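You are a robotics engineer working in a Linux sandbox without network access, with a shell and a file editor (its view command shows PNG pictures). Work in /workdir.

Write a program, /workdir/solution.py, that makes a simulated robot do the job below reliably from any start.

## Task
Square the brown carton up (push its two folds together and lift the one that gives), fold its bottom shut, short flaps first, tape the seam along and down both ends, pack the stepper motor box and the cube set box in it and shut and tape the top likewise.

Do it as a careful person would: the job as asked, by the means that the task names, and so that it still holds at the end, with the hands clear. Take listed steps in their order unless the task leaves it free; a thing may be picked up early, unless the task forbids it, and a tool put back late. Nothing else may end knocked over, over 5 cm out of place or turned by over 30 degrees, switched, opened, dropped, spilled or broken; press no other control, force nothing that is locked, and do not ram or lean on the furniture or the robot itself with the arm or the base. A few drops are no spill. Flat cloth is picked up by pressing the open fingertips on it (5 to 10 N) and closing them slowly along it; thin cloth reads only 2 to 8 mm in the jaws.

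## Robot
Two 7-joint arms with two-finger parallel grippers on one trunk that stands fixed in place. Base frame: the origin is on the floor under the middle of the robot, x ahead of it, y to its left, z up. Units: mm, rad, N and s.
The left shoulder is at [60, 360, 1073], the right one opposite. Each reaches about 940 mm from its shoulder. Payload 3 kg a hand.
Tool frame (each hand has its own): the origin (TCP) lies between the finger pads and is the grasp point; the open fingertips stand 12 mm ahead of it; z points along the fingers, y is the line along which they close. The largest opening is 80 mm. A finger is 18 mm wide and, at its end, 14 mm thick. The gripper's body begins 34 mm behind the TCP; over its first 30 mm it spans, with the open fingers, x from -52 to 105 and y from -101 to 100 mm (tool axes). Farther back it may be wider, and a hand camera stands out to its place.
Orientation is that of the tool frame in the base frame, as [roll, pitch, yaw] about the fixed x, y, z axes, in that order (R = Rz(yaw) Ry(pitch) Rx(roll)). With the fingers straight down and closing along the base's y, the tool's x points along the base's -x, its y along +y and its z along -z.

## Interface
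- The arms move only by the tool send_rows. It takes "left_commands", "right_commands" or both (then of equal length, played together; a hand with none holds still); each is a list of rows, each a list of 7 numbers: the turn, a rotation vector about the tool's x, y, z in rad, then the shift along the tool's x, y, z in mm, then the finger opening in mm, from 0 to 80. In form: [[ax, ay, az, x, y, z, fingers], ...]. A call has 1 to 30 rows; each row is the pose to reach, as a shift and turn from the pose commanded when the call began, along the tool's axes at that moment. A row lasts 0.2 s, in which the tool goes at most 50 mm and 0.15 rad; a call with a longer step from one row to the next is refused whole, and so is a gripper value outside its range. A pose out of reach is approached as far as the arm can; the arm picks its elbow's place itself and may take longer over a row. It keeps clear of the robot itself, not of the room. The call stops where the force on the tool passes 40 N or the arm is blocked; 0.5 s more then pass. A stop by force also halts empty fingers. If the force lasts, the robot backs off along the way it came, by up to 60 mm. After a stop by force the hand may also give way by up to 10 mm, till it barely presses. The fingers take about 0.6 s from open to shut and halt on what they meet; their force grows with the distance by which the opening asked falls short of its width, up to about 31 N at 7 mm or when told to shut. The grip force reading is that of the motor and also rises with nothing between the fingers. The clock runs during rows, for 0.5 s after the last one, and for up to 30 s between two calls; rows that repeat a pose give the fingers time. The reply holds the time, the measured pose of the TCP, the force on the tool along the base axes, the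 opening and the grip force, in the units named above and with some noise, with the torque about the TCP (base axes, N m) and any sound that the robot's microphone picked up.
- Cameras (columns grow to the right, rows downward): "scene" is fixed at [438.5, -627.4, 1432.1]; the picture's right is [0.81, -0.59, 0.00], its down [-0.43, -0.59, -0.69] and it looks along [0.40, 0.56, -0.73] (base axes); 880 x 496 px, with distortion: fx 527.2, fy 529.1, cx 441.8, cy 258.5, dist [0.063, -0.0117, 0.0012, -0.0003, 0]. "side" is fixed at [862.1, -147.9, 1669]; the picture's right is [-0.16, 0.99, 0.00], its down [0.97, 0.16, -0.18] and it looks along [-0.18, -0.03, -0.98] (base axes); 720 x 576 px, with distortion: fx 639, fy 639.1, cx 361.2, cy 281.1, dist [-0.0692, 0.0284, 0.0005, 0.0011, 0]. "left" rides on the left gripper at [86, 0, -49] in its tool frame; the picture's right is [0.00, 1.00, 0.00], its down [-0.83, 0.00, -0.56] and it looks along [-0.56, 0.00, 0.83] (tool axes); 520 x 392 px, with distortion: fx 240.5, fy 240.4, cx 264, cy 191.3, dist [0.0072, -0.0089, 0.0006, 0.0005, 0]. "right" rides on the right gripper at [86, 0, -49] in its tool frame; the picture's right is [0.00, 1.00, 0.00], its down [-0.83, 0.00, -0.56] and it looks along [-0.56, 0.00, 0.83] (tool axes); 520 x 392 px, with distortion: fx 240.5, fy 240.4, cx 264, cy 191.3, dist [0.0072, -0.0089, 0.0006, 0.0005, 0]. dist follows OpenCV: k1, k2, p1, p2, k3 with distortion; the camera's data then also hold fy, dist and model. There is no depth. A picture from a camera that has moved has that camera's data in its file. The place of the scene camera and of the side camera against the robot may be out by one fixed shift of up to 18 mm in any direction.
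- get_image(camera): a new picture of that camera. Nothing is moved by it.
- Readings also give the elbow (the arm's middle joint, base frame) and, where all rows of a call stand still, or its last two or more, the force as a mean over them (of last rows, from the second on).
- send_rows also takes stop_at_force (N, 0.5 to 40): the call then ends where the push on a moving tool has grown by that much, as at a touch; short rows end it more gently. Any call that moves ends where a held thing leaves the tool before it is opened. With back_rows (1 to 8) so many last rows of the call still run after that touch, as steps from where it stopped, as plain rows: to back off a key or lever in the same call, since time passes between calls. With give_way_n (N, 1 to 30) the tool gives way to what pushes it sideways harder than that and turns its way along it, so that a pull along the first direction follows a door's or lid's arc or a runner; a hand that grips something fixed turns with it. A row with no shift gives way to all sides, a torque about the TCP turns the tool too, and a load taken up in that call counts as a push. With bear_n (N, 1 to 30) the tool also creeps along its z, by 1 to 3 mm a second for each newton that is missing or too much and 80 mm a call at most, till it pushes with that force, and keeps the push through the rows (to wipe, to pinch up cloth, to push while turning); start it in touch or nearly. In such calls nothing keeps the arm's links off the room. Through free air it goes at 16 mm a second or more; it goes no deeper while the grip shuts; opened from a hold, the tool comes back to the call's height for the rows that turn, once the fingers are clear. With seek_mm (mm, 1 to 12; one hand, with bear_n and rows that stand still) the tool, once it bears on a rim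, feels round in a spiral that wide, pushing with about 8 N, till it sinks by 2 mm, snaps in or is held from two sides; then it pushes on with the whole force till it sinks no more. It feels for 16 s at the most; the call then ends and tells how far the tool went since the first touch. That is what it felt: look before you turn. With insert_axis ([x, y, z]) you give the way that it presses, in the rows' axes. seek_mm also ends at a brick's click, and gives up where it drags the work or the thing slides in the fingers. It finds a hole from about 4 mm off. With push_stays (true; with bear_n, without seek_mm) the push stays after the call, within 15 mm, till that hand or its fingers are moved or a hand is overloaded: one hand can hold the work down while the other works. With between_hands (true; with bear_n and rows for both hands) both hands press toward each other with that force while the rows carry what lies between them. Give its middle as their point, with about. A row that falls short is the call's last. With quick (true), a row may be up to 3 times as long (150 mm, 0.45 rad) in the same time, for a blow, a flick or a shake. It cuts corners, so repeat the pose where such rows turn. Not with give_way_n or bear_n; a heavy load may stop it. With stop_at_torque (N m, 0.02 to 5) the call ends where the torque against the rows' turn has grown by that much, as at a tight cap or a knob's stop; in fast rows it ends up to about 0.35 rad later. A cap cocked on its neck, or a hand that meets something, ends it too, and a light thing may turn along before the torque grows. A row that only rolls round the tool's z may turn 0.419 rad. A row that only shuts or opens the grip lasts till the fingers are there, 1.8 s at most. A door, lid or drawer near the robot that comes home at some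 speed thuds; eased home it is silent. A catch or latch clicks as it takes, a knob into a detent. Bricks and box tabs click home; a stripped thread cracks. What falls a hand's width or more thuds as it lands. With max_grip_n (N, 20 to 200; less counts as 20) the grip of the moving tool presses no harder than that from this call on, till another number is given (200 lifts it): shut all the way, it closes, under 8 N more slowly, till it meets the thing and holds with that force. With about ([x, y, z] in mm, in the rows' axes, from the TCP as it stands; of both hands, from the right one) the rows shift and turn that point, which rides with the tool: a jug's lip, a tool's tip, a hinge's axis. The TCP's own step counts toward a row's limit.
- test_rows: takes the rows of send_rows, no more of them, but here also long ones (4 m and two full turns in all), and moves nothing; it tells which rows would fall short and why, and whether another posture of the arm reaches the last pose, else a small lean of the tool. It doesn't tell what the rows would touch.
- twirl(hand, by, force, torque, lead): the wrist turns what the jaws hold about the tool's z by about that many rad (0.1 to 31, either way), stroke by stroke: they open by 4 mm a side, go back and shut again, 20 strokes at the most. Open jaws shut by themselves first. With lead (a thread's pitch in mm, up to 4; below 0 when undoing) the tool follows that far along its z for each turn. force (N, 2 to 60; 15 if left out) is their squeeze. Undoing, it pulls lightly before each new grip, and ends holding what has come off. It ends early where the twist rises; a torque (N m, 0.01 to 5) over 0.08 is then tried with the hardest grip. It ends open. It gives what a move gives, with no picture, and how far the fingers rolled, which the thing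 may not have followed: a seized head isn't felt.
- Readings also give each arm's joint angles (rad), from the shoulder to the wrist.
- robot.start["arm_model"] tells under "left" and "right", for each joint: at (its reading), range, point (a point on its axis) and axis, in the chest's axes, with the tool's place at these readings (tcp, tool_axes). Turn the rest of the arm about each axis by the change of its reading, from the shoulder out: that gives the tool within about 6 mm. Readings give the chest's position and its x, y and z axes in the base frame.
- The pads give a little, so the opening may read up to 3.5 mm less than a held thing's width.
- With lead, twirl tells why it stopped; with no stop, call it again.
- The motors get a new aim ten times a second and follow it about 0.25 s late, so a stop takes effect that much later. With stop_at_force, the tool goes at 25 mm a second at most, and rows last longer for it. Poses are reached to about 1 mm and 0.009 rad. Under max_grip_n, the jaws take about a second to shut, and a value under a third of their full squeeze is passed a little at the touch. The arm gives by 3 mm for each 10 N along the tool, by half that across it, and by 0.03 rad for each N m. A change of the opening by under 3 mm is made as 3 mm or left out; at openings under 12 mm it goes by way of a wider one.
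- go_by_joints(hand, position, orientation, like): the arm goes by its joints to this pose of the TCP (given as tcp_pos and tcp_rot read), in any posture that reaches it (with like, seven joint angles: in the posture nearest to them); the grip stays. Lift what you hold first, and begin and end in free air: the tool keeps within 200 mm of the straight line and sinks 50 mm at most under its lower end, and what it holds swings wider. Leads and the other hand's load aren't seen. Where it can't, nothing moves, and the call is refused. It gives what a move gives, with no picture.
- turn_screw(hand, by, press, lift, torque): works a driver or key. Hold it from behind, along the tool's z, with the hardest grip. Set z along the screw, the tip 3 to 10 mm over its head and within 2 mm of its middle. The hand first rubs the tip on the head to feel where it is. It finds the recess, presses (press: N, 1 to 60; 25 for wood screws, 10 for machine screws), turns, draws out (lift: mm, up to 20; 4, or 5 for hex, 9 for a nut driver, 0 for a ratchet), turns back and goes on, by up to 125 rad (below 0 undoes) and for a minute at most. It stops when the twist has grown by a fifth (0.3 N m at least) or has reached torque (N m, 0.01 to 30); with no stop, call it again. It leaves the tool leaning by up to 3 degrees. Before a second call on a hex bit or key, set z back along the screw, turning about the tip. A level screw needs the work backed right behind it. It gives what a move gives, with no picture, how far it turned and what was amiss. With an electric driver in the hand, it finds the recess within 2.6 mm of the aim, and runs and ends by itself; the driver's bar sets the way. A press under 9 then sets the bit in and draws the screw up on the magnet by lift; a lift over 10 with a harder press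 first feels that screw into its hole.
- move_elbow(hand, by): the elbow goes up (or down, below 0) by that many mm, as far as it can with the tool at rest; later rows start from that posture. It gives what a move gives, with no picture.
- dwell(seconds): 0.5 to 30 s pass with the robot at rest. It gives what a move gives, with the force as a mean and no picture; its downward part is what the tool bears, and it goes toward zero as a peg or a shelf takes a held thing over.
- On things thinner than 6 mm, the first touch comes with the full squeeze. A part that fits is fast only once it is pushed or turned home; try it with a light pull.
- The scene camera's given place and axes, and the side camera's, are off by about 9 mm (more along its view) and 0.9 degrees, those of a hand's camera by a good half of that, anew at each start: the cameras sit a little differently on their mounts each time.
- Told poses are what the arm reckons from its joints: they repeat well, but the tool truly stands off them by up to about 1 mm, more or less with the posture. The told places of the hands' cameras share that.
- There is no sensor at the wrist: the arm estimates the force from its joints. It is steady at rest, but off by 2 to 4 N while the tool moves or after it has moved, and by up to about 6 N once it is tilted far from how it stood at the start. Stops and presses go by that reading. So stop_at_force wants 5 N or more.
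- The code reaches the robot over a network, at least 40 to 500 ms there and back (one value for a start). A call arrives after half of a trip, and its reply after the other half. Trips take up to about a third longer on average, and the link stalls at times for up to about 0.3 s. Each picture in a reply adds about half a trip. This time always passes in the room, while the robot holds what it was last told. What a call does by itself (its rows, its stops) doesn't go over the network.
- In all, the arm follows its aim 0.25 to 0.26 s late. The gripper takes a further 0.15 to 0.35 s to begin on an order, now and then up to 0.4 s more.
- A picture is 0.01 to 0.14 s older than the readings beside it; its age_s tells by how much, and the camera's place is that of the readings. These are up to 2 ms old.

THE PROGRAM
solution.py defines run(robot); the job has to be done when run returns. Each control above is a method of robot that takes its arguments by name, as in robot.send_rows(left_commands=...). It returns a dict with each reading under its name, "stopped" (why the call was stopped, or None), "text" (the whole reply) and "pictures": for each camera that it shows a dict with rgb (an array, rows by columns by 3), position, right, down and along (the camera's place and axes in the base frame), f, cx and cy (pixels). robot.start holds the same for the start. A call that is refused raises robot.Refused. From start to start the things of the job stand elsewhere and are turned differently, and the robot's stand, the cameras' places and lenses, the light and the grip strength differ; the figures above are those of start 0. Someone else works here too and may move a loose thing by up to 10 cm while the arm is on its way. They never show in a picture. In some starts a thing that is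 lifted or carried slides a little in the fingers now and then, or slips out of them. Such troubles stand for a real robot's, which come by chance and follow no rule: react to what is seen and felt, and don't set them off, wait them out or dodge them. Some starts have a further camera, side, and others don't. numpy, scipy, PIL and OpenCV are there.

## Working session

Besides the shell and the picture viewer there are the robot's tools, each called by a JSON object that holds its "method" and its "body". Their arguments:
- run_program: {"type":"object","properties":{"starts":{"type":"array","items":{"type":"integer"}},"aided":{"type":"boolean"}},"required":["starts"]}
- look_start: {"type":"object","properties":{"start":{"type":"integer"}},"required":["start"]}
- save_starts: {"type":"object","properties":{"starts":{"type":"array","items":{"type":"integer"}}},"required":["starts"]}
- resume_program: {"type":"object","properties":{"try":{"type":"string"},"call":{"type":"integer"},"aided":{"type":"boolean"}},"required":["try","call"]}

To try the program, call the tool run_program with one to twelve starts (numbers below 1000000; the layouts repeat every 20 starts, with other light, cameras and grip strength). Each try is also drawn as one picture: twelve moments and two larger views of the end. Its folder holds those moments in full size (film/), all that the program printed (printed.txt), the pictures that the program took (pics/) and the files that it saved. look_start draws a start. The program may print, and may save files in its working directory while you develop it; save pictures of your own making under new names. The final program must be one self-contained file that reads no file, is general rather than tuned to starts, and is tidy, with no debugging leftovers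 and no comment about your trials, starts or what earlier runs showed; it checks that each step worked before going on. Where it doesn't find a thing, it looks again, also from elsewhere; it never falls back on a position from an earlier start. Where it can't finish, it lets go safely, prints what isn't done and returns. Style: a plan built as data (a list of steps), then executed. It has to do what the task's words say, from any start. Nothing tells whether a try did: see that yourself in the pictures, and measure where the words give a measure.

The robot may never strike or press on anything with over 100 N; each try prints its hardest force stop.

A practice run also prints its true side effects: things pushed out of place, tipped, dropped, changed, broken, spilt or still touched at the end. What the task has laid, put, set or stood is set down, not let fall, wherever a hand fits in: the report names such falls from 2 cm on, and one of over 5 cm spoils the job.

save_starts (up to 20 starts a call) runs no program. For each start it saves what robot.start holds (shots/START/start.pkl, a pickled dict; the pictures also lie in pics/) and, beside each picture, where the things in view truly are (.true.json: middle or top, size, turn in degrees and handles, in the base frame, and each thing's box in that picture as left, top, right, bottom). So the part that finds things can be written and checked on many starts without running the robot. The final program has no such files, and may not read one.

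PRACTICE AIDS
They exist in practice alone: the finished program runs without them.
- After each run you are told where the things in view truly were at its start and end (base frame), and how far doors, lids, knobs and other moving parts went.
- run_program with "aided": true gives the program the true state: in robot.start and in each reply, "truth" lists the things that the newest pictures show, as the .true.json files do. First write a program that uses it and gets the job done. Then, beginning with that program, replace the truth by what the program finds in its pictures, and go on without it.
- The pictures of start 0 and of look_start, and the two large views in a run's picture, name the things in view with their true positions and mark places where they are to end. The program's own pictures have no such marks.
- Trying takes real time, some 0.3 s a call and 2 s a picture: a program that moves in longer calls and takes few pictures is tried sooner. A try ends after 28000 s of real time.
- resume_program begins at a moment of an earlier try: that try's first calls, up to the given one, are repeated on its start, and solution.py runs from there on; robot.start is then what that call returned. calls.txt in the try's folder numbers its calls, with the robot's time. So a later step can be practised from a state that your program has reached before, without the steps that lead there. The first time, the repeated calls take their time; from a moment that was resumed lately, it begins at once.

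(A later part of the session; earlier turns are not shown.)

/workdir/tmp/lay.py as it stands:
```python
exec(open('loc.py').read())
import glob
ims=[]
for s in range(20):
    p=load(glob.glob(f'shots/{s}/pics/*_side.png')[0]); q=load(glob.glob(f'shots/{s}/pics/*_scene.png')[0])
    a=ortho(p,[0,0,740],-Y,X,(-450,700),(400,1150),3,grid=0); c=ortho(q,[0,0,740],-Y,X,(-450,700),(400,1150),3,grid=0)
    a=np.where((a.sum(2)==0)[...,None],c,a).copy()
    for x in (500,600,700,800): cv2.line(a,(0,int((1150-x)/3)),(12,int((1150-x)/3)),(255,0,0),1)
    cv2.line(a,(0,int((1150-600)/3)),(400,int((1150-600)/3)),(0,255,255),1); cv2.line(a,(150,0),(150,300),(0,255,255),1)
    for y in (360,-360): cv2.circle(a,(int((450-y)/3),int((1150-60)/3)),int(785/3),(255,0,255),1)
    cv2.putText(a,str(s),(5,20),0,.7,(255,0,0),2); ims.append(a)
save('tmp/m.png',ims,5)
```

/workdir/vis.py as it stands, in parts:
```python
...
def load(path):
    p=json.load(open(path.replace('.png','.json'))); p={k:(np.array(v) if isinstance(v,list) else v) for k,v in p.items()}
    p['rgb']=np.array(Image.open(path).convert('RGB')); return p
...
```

```bash
cd /workdir; cat loc.py vis.py | head -70; python - <<'E'
import json,glob
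for s in range(20):
    T={}
    for f in glob.glob(f'shots/{s}/pics/*.true.json'):
        d=json.load(open(f))
        for t in (d if isinstance(d,list) else d.get('things',d.get('truth',[]))): T[t['name']]=t
    def g(n):
        t=T.get(n); return f"{[round(x) for x in t['centre'][:2]]} {round(t['yaw'])}" if t else None
    print(s,'C',g('brown carton'),'S',g('stepper motor box'),'Q',g('cube set box'),'G',g('red tape gun'),[ (n,[round(x) for x in T[n]['centre']]) for n in T if not n.startswith(('brown','stepper','cube','red tape'))])
E
python tmp/lay.py
```

```text
import pickle
exec(open('/workdir/src/base0.py').read()); exec(open('/workdir/src/kin.py').read())
np.set_printoptions(precision=2,suppress=True,linewidth=160)
S=pickle.load(open('/workdir/shots/15/start.pkl','rb'))
ARM={h:Arm(S,h) for h in HANDS}
def follow(h,Ts,q=None,pr=True,pull=.3):
    a=ARM[h]; q=a.q0 if q is None else q; cur=a.forward(q)[0]; allok=True
    for T in Ts:
        n=max(1,int(max(gap(cur,T)[0]/30,gap(cur,T)[1]/.1))); ok=True
        for i in range(n):
            q,o=a.solve(blend(cur,T,(i+1)/n),q,pull=pull); ok&=o
        cur=T; P=a.forward(q)[1]; allok&=ok
        if pr: print(h[0],'ok ' if ok else ('via' if o else 'BAD'),T[:3,3].round(),q,'elb',P[3].round(),'wr',P[4].round())
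    return q,allok
exec(open('/workdir/src/geo.py').read()); from vis import *
import json, numpy as np, cv2
from PIL import Image
def load(path):
    p=json.load(open(path.replace('.png','.json'))); p={k:(np.array(v) if isinstance(v,list) else v) for k,v in p.items()}
    p['rgb']=np.array(Image.open(path).convert('RGB')); return p
def project(p,P):
    P=np.asarray(P,float); d=P-p['position']
    z=d@p['along']; zz=np.where(z>1e-3,z,np.nan); x=d@p['right']/zz; y=d@p['down']/zz
    k1,k2,p1,p2,k3=p['dist']; r2=x*x+y*y; f=1+k1*r2+k2*r2*r2+k3*r2**3
    xd=x*f+2*p1*x*y+p2*(r2+2*x*x); yd=y*f+p1*(r2+2*y*y)+2*p2*x*y
    bad=~(r2<3)
    return np.stack([np.where(bad,-1e4,p['f']*xd+p['cx']),np.where(bad,-1e4,p['fy']*yd+p['cy'])],-1)
def ray(p,uv):
    K=np.array([[p['f'],0,p['cx']],[0,p['fy'],p['cy']],[0,0,1]])
    xy=cv2.undistortPoints(np.array(uv,float).reshape(-1,1,2),K,np.array(p['dist'],float)).reshape(-1,2)
    return xy[:,:1]*p['right']+xy[:,1:]*p['down']+p['along']
def ortho(p,O,ex,ey,xr,yr,res,grid=10):
    xs=np.arange(xr[0],xr[1],res); ys=np.arange(yr[1],yr[0],-res)
    P=np.array(O,float)+xs[None,:,None]*np.array(ex)+ys[:,None,None]*np.array(ey)
    uv=project(p,P).astype(np.float32)
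    im=cv2.remap(p['rgb'],uv[...,0],uv[...,1],cv2.INTER_CUBIC)
    if grid:
        ov=im.copy()
        for x in range(int(np.ceil(xr[0]/grid))*grid,int(xr[1]),grid):
            u=int((x-xr[0])/res); cv2.line(ov,(u,0),(u,im.shape[0]),(0,255,255),1)
        for y in range(int(np.ceil(yr[0]/grid))*grid,int(yr[1]),grid):
            v=int((yr[1]-y)/res); cv2.line(ov,(0,v),(im.shape[1],v),(0,255,255),1)
        im=cv2.addWeighted(im,.75,ov,.25,0)
        for x in range(int(np.ceil(xr[0]/grid/2))*grid*2,int(xr[1]),grid*2): cv2.putText(im,str(x),(int((x-xr[0])/res),12),0,.4,(0,0,255),1)
        for y in range(int(np.ceil(yr[0]/grid/2))*grid*2,int(yr[1]),grid*2): cv2.putText(im,str(y),(0,int((yr[1]-y)/res)),0,.4,(0,0,255),1)
    return im
def save(name,ims,cols=1):
    h=max(i.shape[0] for i in ims); w=max(i.shape[1] for i in ims)
    W=np.zeros((h*((len(ims)+cols-1)//cols),w*cols,3),np.uint8)
    for k,i in enumerate(ims): W[(k//cols)*h:(k//cols)*h+i.shape[0],(k%cols)*w:(k%cols)*w+i.shape[1]]=i
    Image.fromarray(W).save(name)
0 C [774, -180] -122 S [830, -15] 98 Q [712, 58] 45 G None []
1 C [758, -189] -104 S [805, -9] 178 Q [835, 150] 9 G None []
2 C [746, -30] 93 S [495, 16] 171 Q [430, 235] -102 G None [('carton leaflet', [772, 395, 873])]
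3 C [709, -204] -66 S [837, 6] -178 Q [739, -8] -96 G None []
4 C [761, -119] -106 S [909, 163] 34 Q [679, 76] -87 G [804, -451] 4 []
5 C [723, -180] -98 S [770, -10] 113 Q [680, 98] 0 G None []
6 C [767, -137] -105 S [932, 153] 69 Q [739, 56] 32 G None []
7 C [757, -136] -91 S [874, 112] 76 Q [721, 61] 60 G [827, -550] 20 []
8 C None S [889, 99] 68 Q [817, 210] -45 G [760, -493] 22 []
9 C [684, -207] -76 S [628, -1] 151 Q [816, 277] -24 G None []
10 C [744, -113] -119 S [759, 201] 37 Q [782, 96] 37 G None []
11 C [728, -37] -101 S [777, 125] 148 Q [738, 232] -112 G [739, -426] 11 []
12 C [686, -72] -63 S [896, -38] -93 Q [822, 106] 92 G None []
13 C [782, -232] -112 S [784, 151] 9 Q [754, 25] -82 G None []
14 C [755, -320] -83 S [873, -94] -151 Q [748, -68] 29 G None []
15 C [693, -51] -97 S [727, 267] -92 Q [880, 78] 52 G None []
16 C [710, -251] -114 S [708, 118] 153 Q [814, -73] 6 G None []
17 C [668, -116] -62 S [823, 44] -159 Q [776, 192] 139 G None []
18 C [707, -183] -89 S [700, -24] -25 Q [859, 204] -65 G None []
19 C [746, -254] -89 S [733, -12] 77 Q [632, 69] 104 G [744, -586] 10 []
```

View /workdir/tmp/m.png

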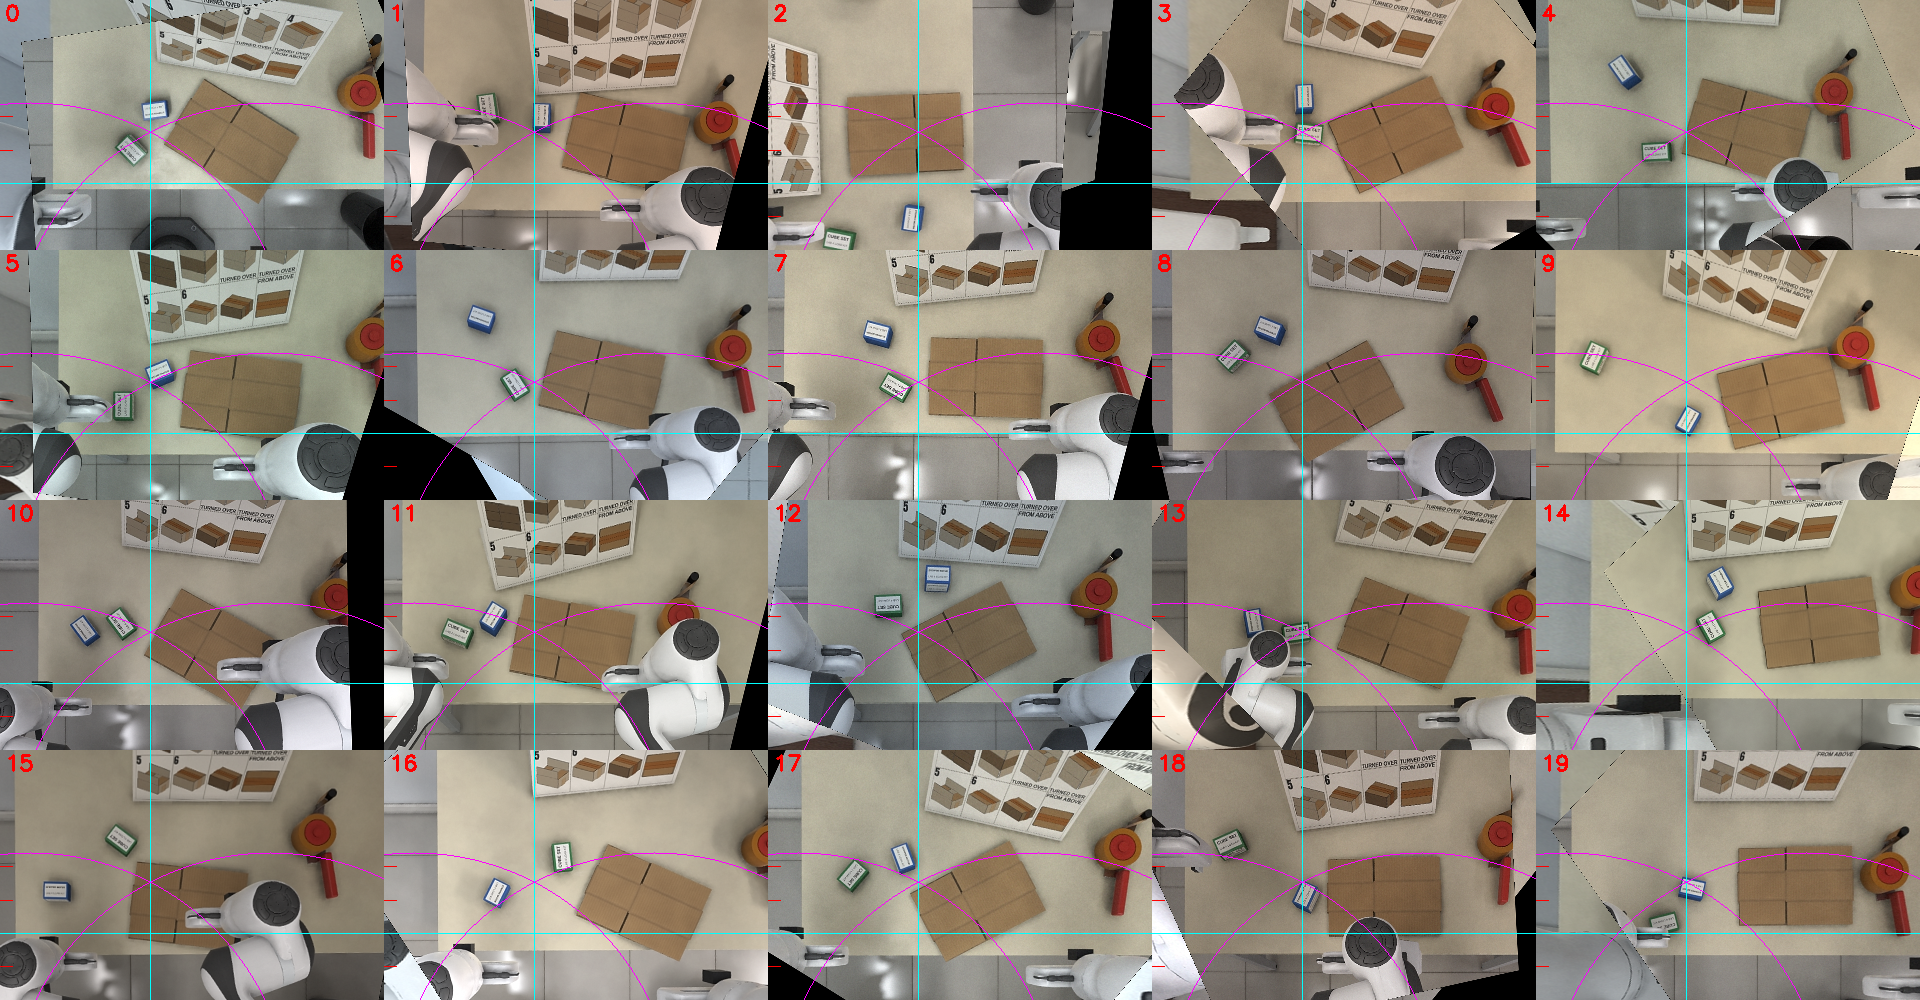

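```bash
cd /workdir; cat tmp/v2.py tmp/v3.py tmp/v5.py; python - <<'E'
import pickle,json,glob
s=pickle.load(open('shots/15/start.pkl','rb')); print(s.keys()); print(s['text'][:300] if 'text' in s else '')
for k in range(20):
    s=pickle.load(open(f'shots/{k}/start.pkl','rb')); print(k,s['left_tcp_pos'],s['right_tcp_pos'],s['left_tcp_rot'][2],s['right_tcp_rot'][2],s['left_opening'],s['chest position'])
L=json.load(open('runs/032_start0/log.json')); 
for t in L[2][3]: print(t)
E
ls runs/032_start0 runs/032_start0/pics; head -5 runs/032_start0/calls.txt; cat runs/032_start0/printed.txt; grep -h stopped runs/*/printed.txt | sort | uniq -c
```

```text
exec(open('dev/off.py').read())
def setup(r):
    cams={h:Camera() for h in ('left','right')}
    V=[mkview(f,cams) for f in sorted(glob.glob(r+'/pics/*.png')) if ('left' in f or 'right' in f) and '000_' not in f]
    th={t['name']:t for e in json.load(open(r+'/log.json')) for t in e[3]}
    for h,c in cams.items(): c.bench_tint=bench_tint([v for v in V[:2] if v.camera is c],750)
    bench,cc,fit=calibrate(list(cams.values()),V,750,find_flat_carton(V[:2],750)); return V,th,bench
if __name__=='__main__':
  ims=[]
  for r in ('runs/032_start0','runs/032_start14'):
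    V,th,bench=setup(r)
    for n,vs in ((STEPPER,(0,4,6,5)),(CUBE,(0,6))):
      t=th[n]; parts=box_shape(740,*t['centre'][:2],t['yaw'],BOX_SIZE[n])
      for k in vs:
        v=V[k]; u,w=v.project(np.array(t['centre'],float)).astype(int); u=np.clip(u,50,470); w=np.clip(w,50,342)
        ims.append(draw(v,parts,sc=3)[3*w-150:3*w+150,3*u-150:3*u+150]); m=cv2.resize(v.layer(BOX_COLOUR[n]),None,fx=3,fy=3); ims.append(draw(v,parts,sc=3,img=np.dstack([(m*255).astype(np.uint8)]*3))[3*w-150:3*w+150,3*u-150:3*u+150])
  grid('tmp/m.png',ims,6)
exec(open('tmp/v2.py').read().split("if __name__")[0])
ims=[]
for r in sorted(glob.glob('runs/032*')):
    V,th,bench=setup(r); t=th['red tape gun']; T=pose(t['centre'],turn(Z,t['yaw']))
    def shape(n): return placed(T,[block(n[0:2],n[2:4],n[4:6]),disc(n[6],n[7],(n[8],),n[9])])
    n,fit=align(shape,[-152,-29,-27.5,-6.5,-13,13,35,7.5,24,37],np.full(10,5.),V,'red'); print(r,n.round(1),fit)
    for k in (1,3):
        v=V[k]; u,w=v.project(np.array(t['centre'],float)).astype(int); u=np.clip(u,75,445); w=np.clip(w,75,317)
        ims.append(draw(v,shape(n),(0,255,0),sc=2)[2*w-150:2*w+150,2*u-150:2*u+150])
grid('tmp/a.png',ims,6)
exec(open('dev/off.py').read())
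for i in range(20):
    st=pickle.load(open(f'shots/{i}/start.pkl','rb')); V=[]
    for k in ('scene','side','right'):
        c=Camera(); v=View(st['pictures'][k],c,pose([0,0,-5000.]),80); c.bench_tint=bench_tint([v],740); v.usable[5:-5,5:-5]=1; V.append(v)
    p=Plan.places(Plan.mean(V,'red',785),GUN_RED,range(-30,40,3),1)[0]; G=pose([*p[:2],769],turn(Z,p[2]))
    print(i,p,round(np.hypot(*(carry(G,[-46,-17,0])[:2]-[60,-360]))))
dict_keys(['stopped', 'text', 'time', 'left_tcp_pos', 'left_tcp_rot', 'left_contact_force', 'left_wrist_torque', 'left_opening', 'left_grasp_force', 'left_joint angles', 'left_elbow', 'right_tcp_pos', 'right_tcp_rot', 'right_contact_force', 'right_wrist_torque', 'right_opening', 'right_grasp_force', 'right_joint angles', 'right_elbow', 'chest position', 'chest axes', 'pictures', 'arm_model'])
time: 0.0
left_tcp_pos: [528.9, 223.0, 979.3]
left_tcp_rot: [3.142, 0.0, 3.142]
left_contact_force: [0.0, 0.0, 0.0]
left_wrist_torque: [0.0, 0.0, 0.0]
left_opening: 80.0
left_grasp_force: 0.0
left_joint angles: [0.155, -0.051, 0.127, 2.388, 0.009, 0.805, 0.278]
left_elbow: [123.0, 339.0, 1392.9]
rig
0 [667.4, 157.4, 1057.7] [503.1, -266.6, 982.0] 3.142 3.141 79.9 [-0.0, 0.0, 1072.9]
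1 [658.9, 154.6, 1023.9] [509.0, -243.6, 1049.2] 3.14 3.142 80.0 [-0.0, 0.0, 1073.1]
2 [506.7, 252.1, 992.7] [594.0, -262.6, 1076.4] -3.14 3.14 80.0 [0.2, 0.0, 1072.9]
3 [655.3, 187.0, 1053.2] [444.7, -330.1, 1067.0] -3.141 3.14 80.0 [0.2, 0.2, 1073.0]
4 [484.4, 201.9, 1067.2] [549.8, -277.1, 1025.7] 3.141 3.141 79.9 [0.0, -0.1, 1073.0]
5 [590.5, 157.3, 1000.3] [473.2, -240.5, 1061.7] -3.142 -3.142 80.0 [0.1, -0.1, 1072.9]
6 [480.3, 700.8, 972.6] [550.2, -230.0, 1046.3] 3.141 3.14 80.0 [-0.1, -0.1, 1073.0]
7 [615.6, 251.3, 987.8] [578.1, -310.2, 999.2] 3.14 3.14 79.9 [-0.0, 0.0, 1072.9]
8 [520.8, 228.8, 1057.7] [524.0, -266.1, 1062.1] -3.142 3.141 79.9 [-0.1, -0.1, 1072.9]
9 [403.7, 601.1, 984.4] [428.0, -306.9, 1023.5] -3.141 -3.14 80.2 [0.1, -0.0, 1072.9]
10 [546.0, 234.8, 976.9] [614.7, -217.4, 1073.4] 3.14 3.141 80.1 [-0.0, 0.0, 1072.9]
11 [538.9, 302.8, 1003.9] [497.5, -228.1, 1056.4] -3.141 -3.142 80.1 [-0.1, 0.1, 1073.0]
12 [546.6, 231.7, 1053.8] [478.4, -260.7, 987.1] 3.141 3.142 80.0 [-0.1, -0.1, 1073.1]
13 [606.8, 133.5, 976.3] [483.0, -331.0, 973.8] 3.141 3.14 80.0 [-0.1, 0.0, 1073.1]
14 [480.6, 69.2, 1013.9] [514.1, -453.0, 1076.4] -3.14 3.141 79.9 [-0.0, -0.2, 1073.0]
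15 [528.9, 223.0, 979.3] [616.4, -171.0, 981.4] 3.142 3.14 80.0 [-0.2, 0.0, 1073.0]
16 [517.6, 139.5, 1043.6] [466.8, -322.0, 1055.6] -3.141 3.14 80.0 [0.1, -0.0, 1073.0]
17 [554.3, 241.4, 1057.5] [512.8, -312.2, 1014.7] -3.142 3.142 80.0 [-0.1, -0.0, 1073.1]
18 [655.1, 174.6, 1075.0] [464.7, -218.9, 1000.5] 3.141 -3.142 79.9 [-0.0, -0.0, 1073.0]
19 [572.1, 161.2, 994.9] [483.4, -400.8, 1049.5] -3.141 3.14 80.0 [0.1, 0.1, 1072.8]
{'name': 'brown carton', 'centre': [774.0, -180.0, 742.0], 'size': [200.0, 91.0, 4.0], 'yaw': -122.0, 'tilt': 0, 'foot_top_z': [740.0, 743.0]}
{'name': 'stepper motor box', 'centre': [830.0, -15.0, 765.0], 'size': [70.0, 50.0, 50.0], 'yaw': 98.0, 'tilt': 0, 'foot_top_z': [740.0, 790.0]}
{'name': 'brown carton inside', 'top': [740.0, -159.0, 813.0], 'size': [188.0, 128.0], 'yaw': -122.0}
{'name': 'cube set box', 'centre': [712.0, 58.0, 755.0], 'size': [80.0, 55.0, 30.0], 'yaw': 45.0, 'tilt': 0, 'foot_top_z': [740.0, 770.0]}
{'name': 'brown carton back bottom flap', 'centre': [631.0, -256.0, 751.0], 'handles': [[590.0, -269.0, 751.0]], 'moves': 'turns', 'axis': [-0.53, -0.85, 0.0], 'pivot': [661.0, -275.0, 751.0], 'now': 0.0, 'shut_open': [90.0, 0.0]}
{'name': 'brown carton right bottom flap', 'centre': [618.0, -283.0, 744.0], 'handles': [[607.0, -250.0, 743.0]], 'moves': 'turns', 'axis': [0.53, 0.85, -0.03], 'pivot': [648.0, -302.0, 744.0], 'now': -0.0, 'shut_open': [90.0, 0.0]}
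{'name': 'brown carton right wall', 'centre': [684.0, -324.0, 744.0], 'moves': 'turns', 'axis': [-0.85, 0.53, 0.0], 'pivot': [721.0, -265.0, 743.0], 'now': 2.0, 'shut_open': [90.0, 0.0]}
{'name': 'brown carton back wall', 'centre': [700.0, -299.0, 751.0], 'moves': 'turns', 'axis': [-0.85, 0.53, 0.0], 'pivot': [647.0, -384.0, 749.0], 'now': 178.0, 'shut_open': [90.0, 0.0]}
{'name': 'brown carton front bottom flap', 'centre': [705.0, -137.0, 742.0], 'handles': [[699.0, -95.0, 742.0]], 'moves': 'turns', 'axis': [0.53, 0.85, 0.0], 'pivot': [735.0, -156.0, 742.0], 'now': 0.0, 'shut_open': [90.0, 0.0]}
{'name': 'brown carton left bottom flap', 'centre': [724.0, -113.0, 748.0], 'handles': [[689.0, -118.0, 749.0]], 'moves': 'turns', 'axis': [-0.53, -0.85, 0.03], 'pivot': [754.0, -132.0, 748.0], 'now': 0.0, 'shut_open': [90.0, 0.0]}
{'name': 'brown carton right top flap', 'centre': [750.0, -365.0, 744.0], 'handles': [[773.0, -380.0, 744.0]], 'moves': 'turns', 'axis': [-0.53, -0.85, 0.03], 'pivot': [719.0, -346.0, 744.0], 'now': -0.0, 'shut_open': [90.0, 0.0]}
{'name': 'brown carton back top flap', 'centre': [769.0, -342.0, 751.0], 'handles': [[792.0, -356.0, 751.0]], 'moves': 'turns', 'axis': [0.53, 0.85, 0.0], 'pivot': [739.0, -323.0, 751.0], 'now': 0.0, 'shut_open': [90.0, 0.0]}
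{'name': 'brown carton left wall', 'centre': [790.0, -154.0, 748.0], 'moves': 'turns', 'axis': [-0.85, 0.53, 0.0], 'pivot': [753.0, -214.0, 749.0], 'now': 2.0, 'shut_open': [90.0, 0.0]}
{'name': 'brown carton front top flap', 'centre': [843.0, -223.0, 742.0], 'handles': [[866.0, -237.0, 742.0]], 'moves': 'turns', 'axis': [-0.53, -0.85, 0.0], 'pivot': [812.0, -204.0, 742.0], 'now': 0.0, 'shut_open': [90.0, 0.0]}
{'name': 'brown carton left top flap', 'centre': [855.0, -195.0, 748.0], 'handles': [[878.0, -210.0, 748.0]], 'moves': 'turns', 'axis': [0.53, 0.85, -0.03], 'pivot': [825.0, -176.0, 748.0], 'now': 0.0, 'shut_open': [90.0, 0.0]}
runs/032_start0:
calls.txt
film
film.png
log.json
log.npy
log.txt
pics
printed.txt
solution.py

runs/032_start0/pics:
000_left.json
000_left.png
000_right.json
000_right.png
000_scene.json
000_scene.png
000_side.json
000_side.png
002_left.json
002_left.png
003_right.json
003_right.png
006_left.json
006_left.png
007_right.json
007_right.png
009_left.json
009_left.png
010_right.json
010_right.png
013_left.json
013_left.png
014_right.json
014_right.png
016_left.json
016_left.png
017_right.json
017_right.png
020_left.json
020_left.png
021_right.json
021_right.png
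1 2.2 s send_rows
2 2.6 s get_image
3 3.2 s get_image
4 6.2 s send_rows
5 6.6 s get_image
20.2
      1 ['stopped', 'text', 'time', 'left_tcp_pos', 'left_tcp_rot', 'left_contact_force', 'left_wrist_torque', 'left_opening', 'left_grasp_force', 'left_joint angles', 'left_elbow', 'right_tcp_pos', 'right_tcp_rot', 'right_contact_force', 'right_wrist_torque', 'right_opening', 'right_grasp_force', 'right_joint angles', 'right_elbow', "right joints allow a turn about the tool's z of", 'chest position', 'chest axes', 'truth', 'pictures'] [] 1.3842527866363525
      2 stopped: stopped in row 1 (left hand): the arm was blocked (arm near the other arm); the commanded pose is now the measured one
      1 stopped: stopped in row 10 (left hand): the force on the tool passed its limit at 42 N (the readings are from after the stop); the commanded pose is now the measured one
      1 stopped: stopped in row 10 (right hand): the force on the tool changed by as much as was asked; the commanded pose now lies on the row's line, as far along as the tool got
      1 stopped: stopped in row 12 (right hand): the force on the tool passed its limit at 46 N (the readings are from after the stop); the commanded pose is now the measured one
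      1 stopped: stopped in row 13 (left hand): the force on the tool passed its limit at 45 N (the readings are from after the stop); the commanded pose is now the measured one
      1 stopped: stopped in row 13 (right hand): the force on the tool changed by as much as was asked; the commanded pose now lies on the row's line, as far along as the tool got
      1 stopped: stopped in row 14 (right hand): the force on the tool passed its limit at 46 N (the readings are from after the stop); the commanded pose is now the measured one
      2 stopped: stopped in row 2 (left hand): the arm was blocked (arm near the other arm); the commanded pose is now the measured one
      1 stopped: stopped in row 2 (left hand): the arm was blocked (hand on something outside); the command
      1 stopped: stopped in row 2 (left hand): the force on the tool passed its limit at 44 N (the readings
      1 stopped: stopped in row 24 (left hand): the force on the tool passed its limit at 52 N (the reading
      1 stopped: stopped in row 3 (right hand): the force on the tool passed its limit at 52 N (the readings are from after the stop); the commanded pose is now the measured one
      1 stopped: stopped in row 4 (left hand): the force on the tool passed its limit at 45 N (the readings
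      1 stopped: stopped in row 4 (right hand): the force on the tool passed its limit at 48 N (the readings are from after the stop); the commanded pose is now the measured one
      1 stopped: stopped in row 5 (left hand): the force on the tool passed its limit at 44 N (the readings are from after the stop); the commanded pose is now the measured one
      1 stopped: stopped in row 5 (left hand): the held thing left the tool; the commanded pose is now the 
      1 stopped: stopped in row 7 (right hand): the force on the tool passed its limit at 44 N (the readings are from after the stop); the commanded pose is now the measured one
      1 stopped: stopped in row 8 (right hand): the force on the tool changed by as much as was asked; the commanded pose now lies on the row's line, as far along as the tool got
      1 stopped: stopped in row 8 (right hand): the force on the tool passed its limit at 41 N (the readings are from after the stop); the commanded pose is now the measured one
      1 stopped: stopped in row 8 (right hand): the force on the tool passed its limit at 42 N (the reading
      1 stopped: stopped in row 9 (left hand): the arm was blocked (arm near the other arm); the commanded pose is now the measured one
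      1 stopped: stopped in row 9 (left hand): the arm was blocked (hand on something outside); the commanded pose is now the measured one
      1 taken ['stopped', 'text', 'taken', 'truth', 'pictures']
      1 {'stopped': None, 'text': 'every row is in reach', 'every row is in reach': '', 'truth': [{'name': 'brown carton', 'centre': [703.0, 30.0, 787.0], 'size': [200.0, 91.0, 4.0], 'yaw': -16.0, 'tilt': 90, 'foot_top_z': [742.0, 833.0]}, {'name': 'stepper motor box', 'centre': [727.0, 267.0, 765.0], 'size': [70.0, 50.0, 50.0], 'yaw': -92.0, 'tilt': 0, 'foot_top_z': [740.0, 790.0]}, {'name': 'brown carton inside', 'top': [684.0, -39.0, 748.0], 'size': [188.0, 128.0], 'yaw': -16.0}, {'name': 'cube set box', 'centre': [880.0, 78.0, 755.0], 'size': [80.0, 55.0, 30.0], 'yaw': 52.0, 'tilt': 0, 'foot_top_z': [740.0, 770.0]}, {'name': 'brown carton left top flap', 'centre': [587.0, -12.0, 865.0], 'handles': [[587.0, -12.0, 892.0]], 'moves': 'turns', 'axis': [0.25, 0.97, 0.0], 'pivot': [587.0, -12.0, 829.0], 'now': 0.1, 'shut_open': [90.0, 0.0]}, {'name': 'brown carton right top flap', 'centre': [783.0, -68.0, 865.0], 'handles': [[783.0, -68.0, 892.0]], 'moves': 'turns', 'axis': [-0.25, -0.97, 0.0], 'pivot': [783.0, -68.0, 829.0], 'now': 0.0, 'shut_open': [90.0, 0.0]}, {'name': 'brown carton front top flap', 'centre': [703.0, 30.0, 869.0], 'handles': [[703.0, 30.0, 896.0]], 'moves': 'turns', 'axis': [0.96, -0.27, 0.0], 'pivot': [703.0, 30.0, 833.0], 'now': 0.1, 'shut_open': [90.0, 0.0]}, {'name': 'brown carton back top flap', 'centre': [667.0, -109.0, 869.0], 'handles': [[668.0, -108.0, 896.0]], 'moves': 'turns', 'axis': [-0.96, 0.27, 0.0], 'pivot': [667.0, -109.0, 833.0], 'now': 1.1, 'shut_open': [90.0, 0.0]}, {'name': 'brown carton left wall', 'centre': [587.0, -12.0, 787.0],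 'moves': 'turns', 'axis': [0.0, 0.0, -1.0], 'pivot': [572.0, -80.0, 787.0], 'now': 88.5, 'shut_open': [90.0, 0.0]}, {'name': 'brown carton right wall', 'centre': [783.0, -68.0, 787.0], 'moves': 'turns', 'axis': [0.0, 0.0, -1.0], 'pivot': [799.0, 1.0, 787.0], 'now': 88.5, 'shut_open': [90.0, 0.0]}, {'name': 'brown carton back wall', 'centre': [667.0, -109.0, 787.0], 'moves': 'turns', 'axis': [0.0, 0.0, -1.0], 'pivot': [764.0, -135.0, 787.0], 'now': 91.5, 'shut_open': [90.0, 0.0]}, {'name': 'brown carton left bottom flap', 'centre': [622.0, -21.0, 748.0], 'handles': [[643.0, -49.0, 750.0]], 'moves': 'turns', 'axis': [-0.25, -0.97, 0.0], 'pivot': [587.0, -12.0, 746.0], 'now': 93.7, 'shut_open': [90.0, 0.0]}, {'name': 'brown carton right bottom flap', 'centre': [749.0, -59.0, 748.0], 'handles': [[728.0, -30.0, 749.0]], 'moves': 'turns', 'axis': [0.25, 0.97, 0.0], 'pivot': [783.0, -68.0, 746.0], 'now': 93.4, 'shut_open': [90.0, 0.0]}, {'name': 'brown carton front bottom flap', 'centre': [693.0, -5.0, 742.0], 'handles': [[655.0, -22.0, 742.0]], 'moves': 'turns', 'axis': [-0.96, 0.27, 0.0], 'pivot': [703.0, 30.0, 742.0], 'now': 90.5, 'shut_open': [90.0, 0.0]}, {'name': 'brown carton back bottom flap', 'centre': [677.0, -75.0, 742.0], 'handles': [[716.0, -58.0, 742.0]], 'moves': 'turns', 'axis': [0.96, -0.27, 0.0], 'pivot': [667.0, -109.0, 742.0], 'now': 90.2, 'shut_open': [90.0, 0.0]}, {'name': 'carton leaflet', 'centre': [1095.0, -169.0, 873.0], 'size': [420.0, 193.0, 265.0], 'yaw': -91.0, 'tilt': 0, 'foot_top_z': [740.0, 1005.0]}], 'pictures': {}}
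```

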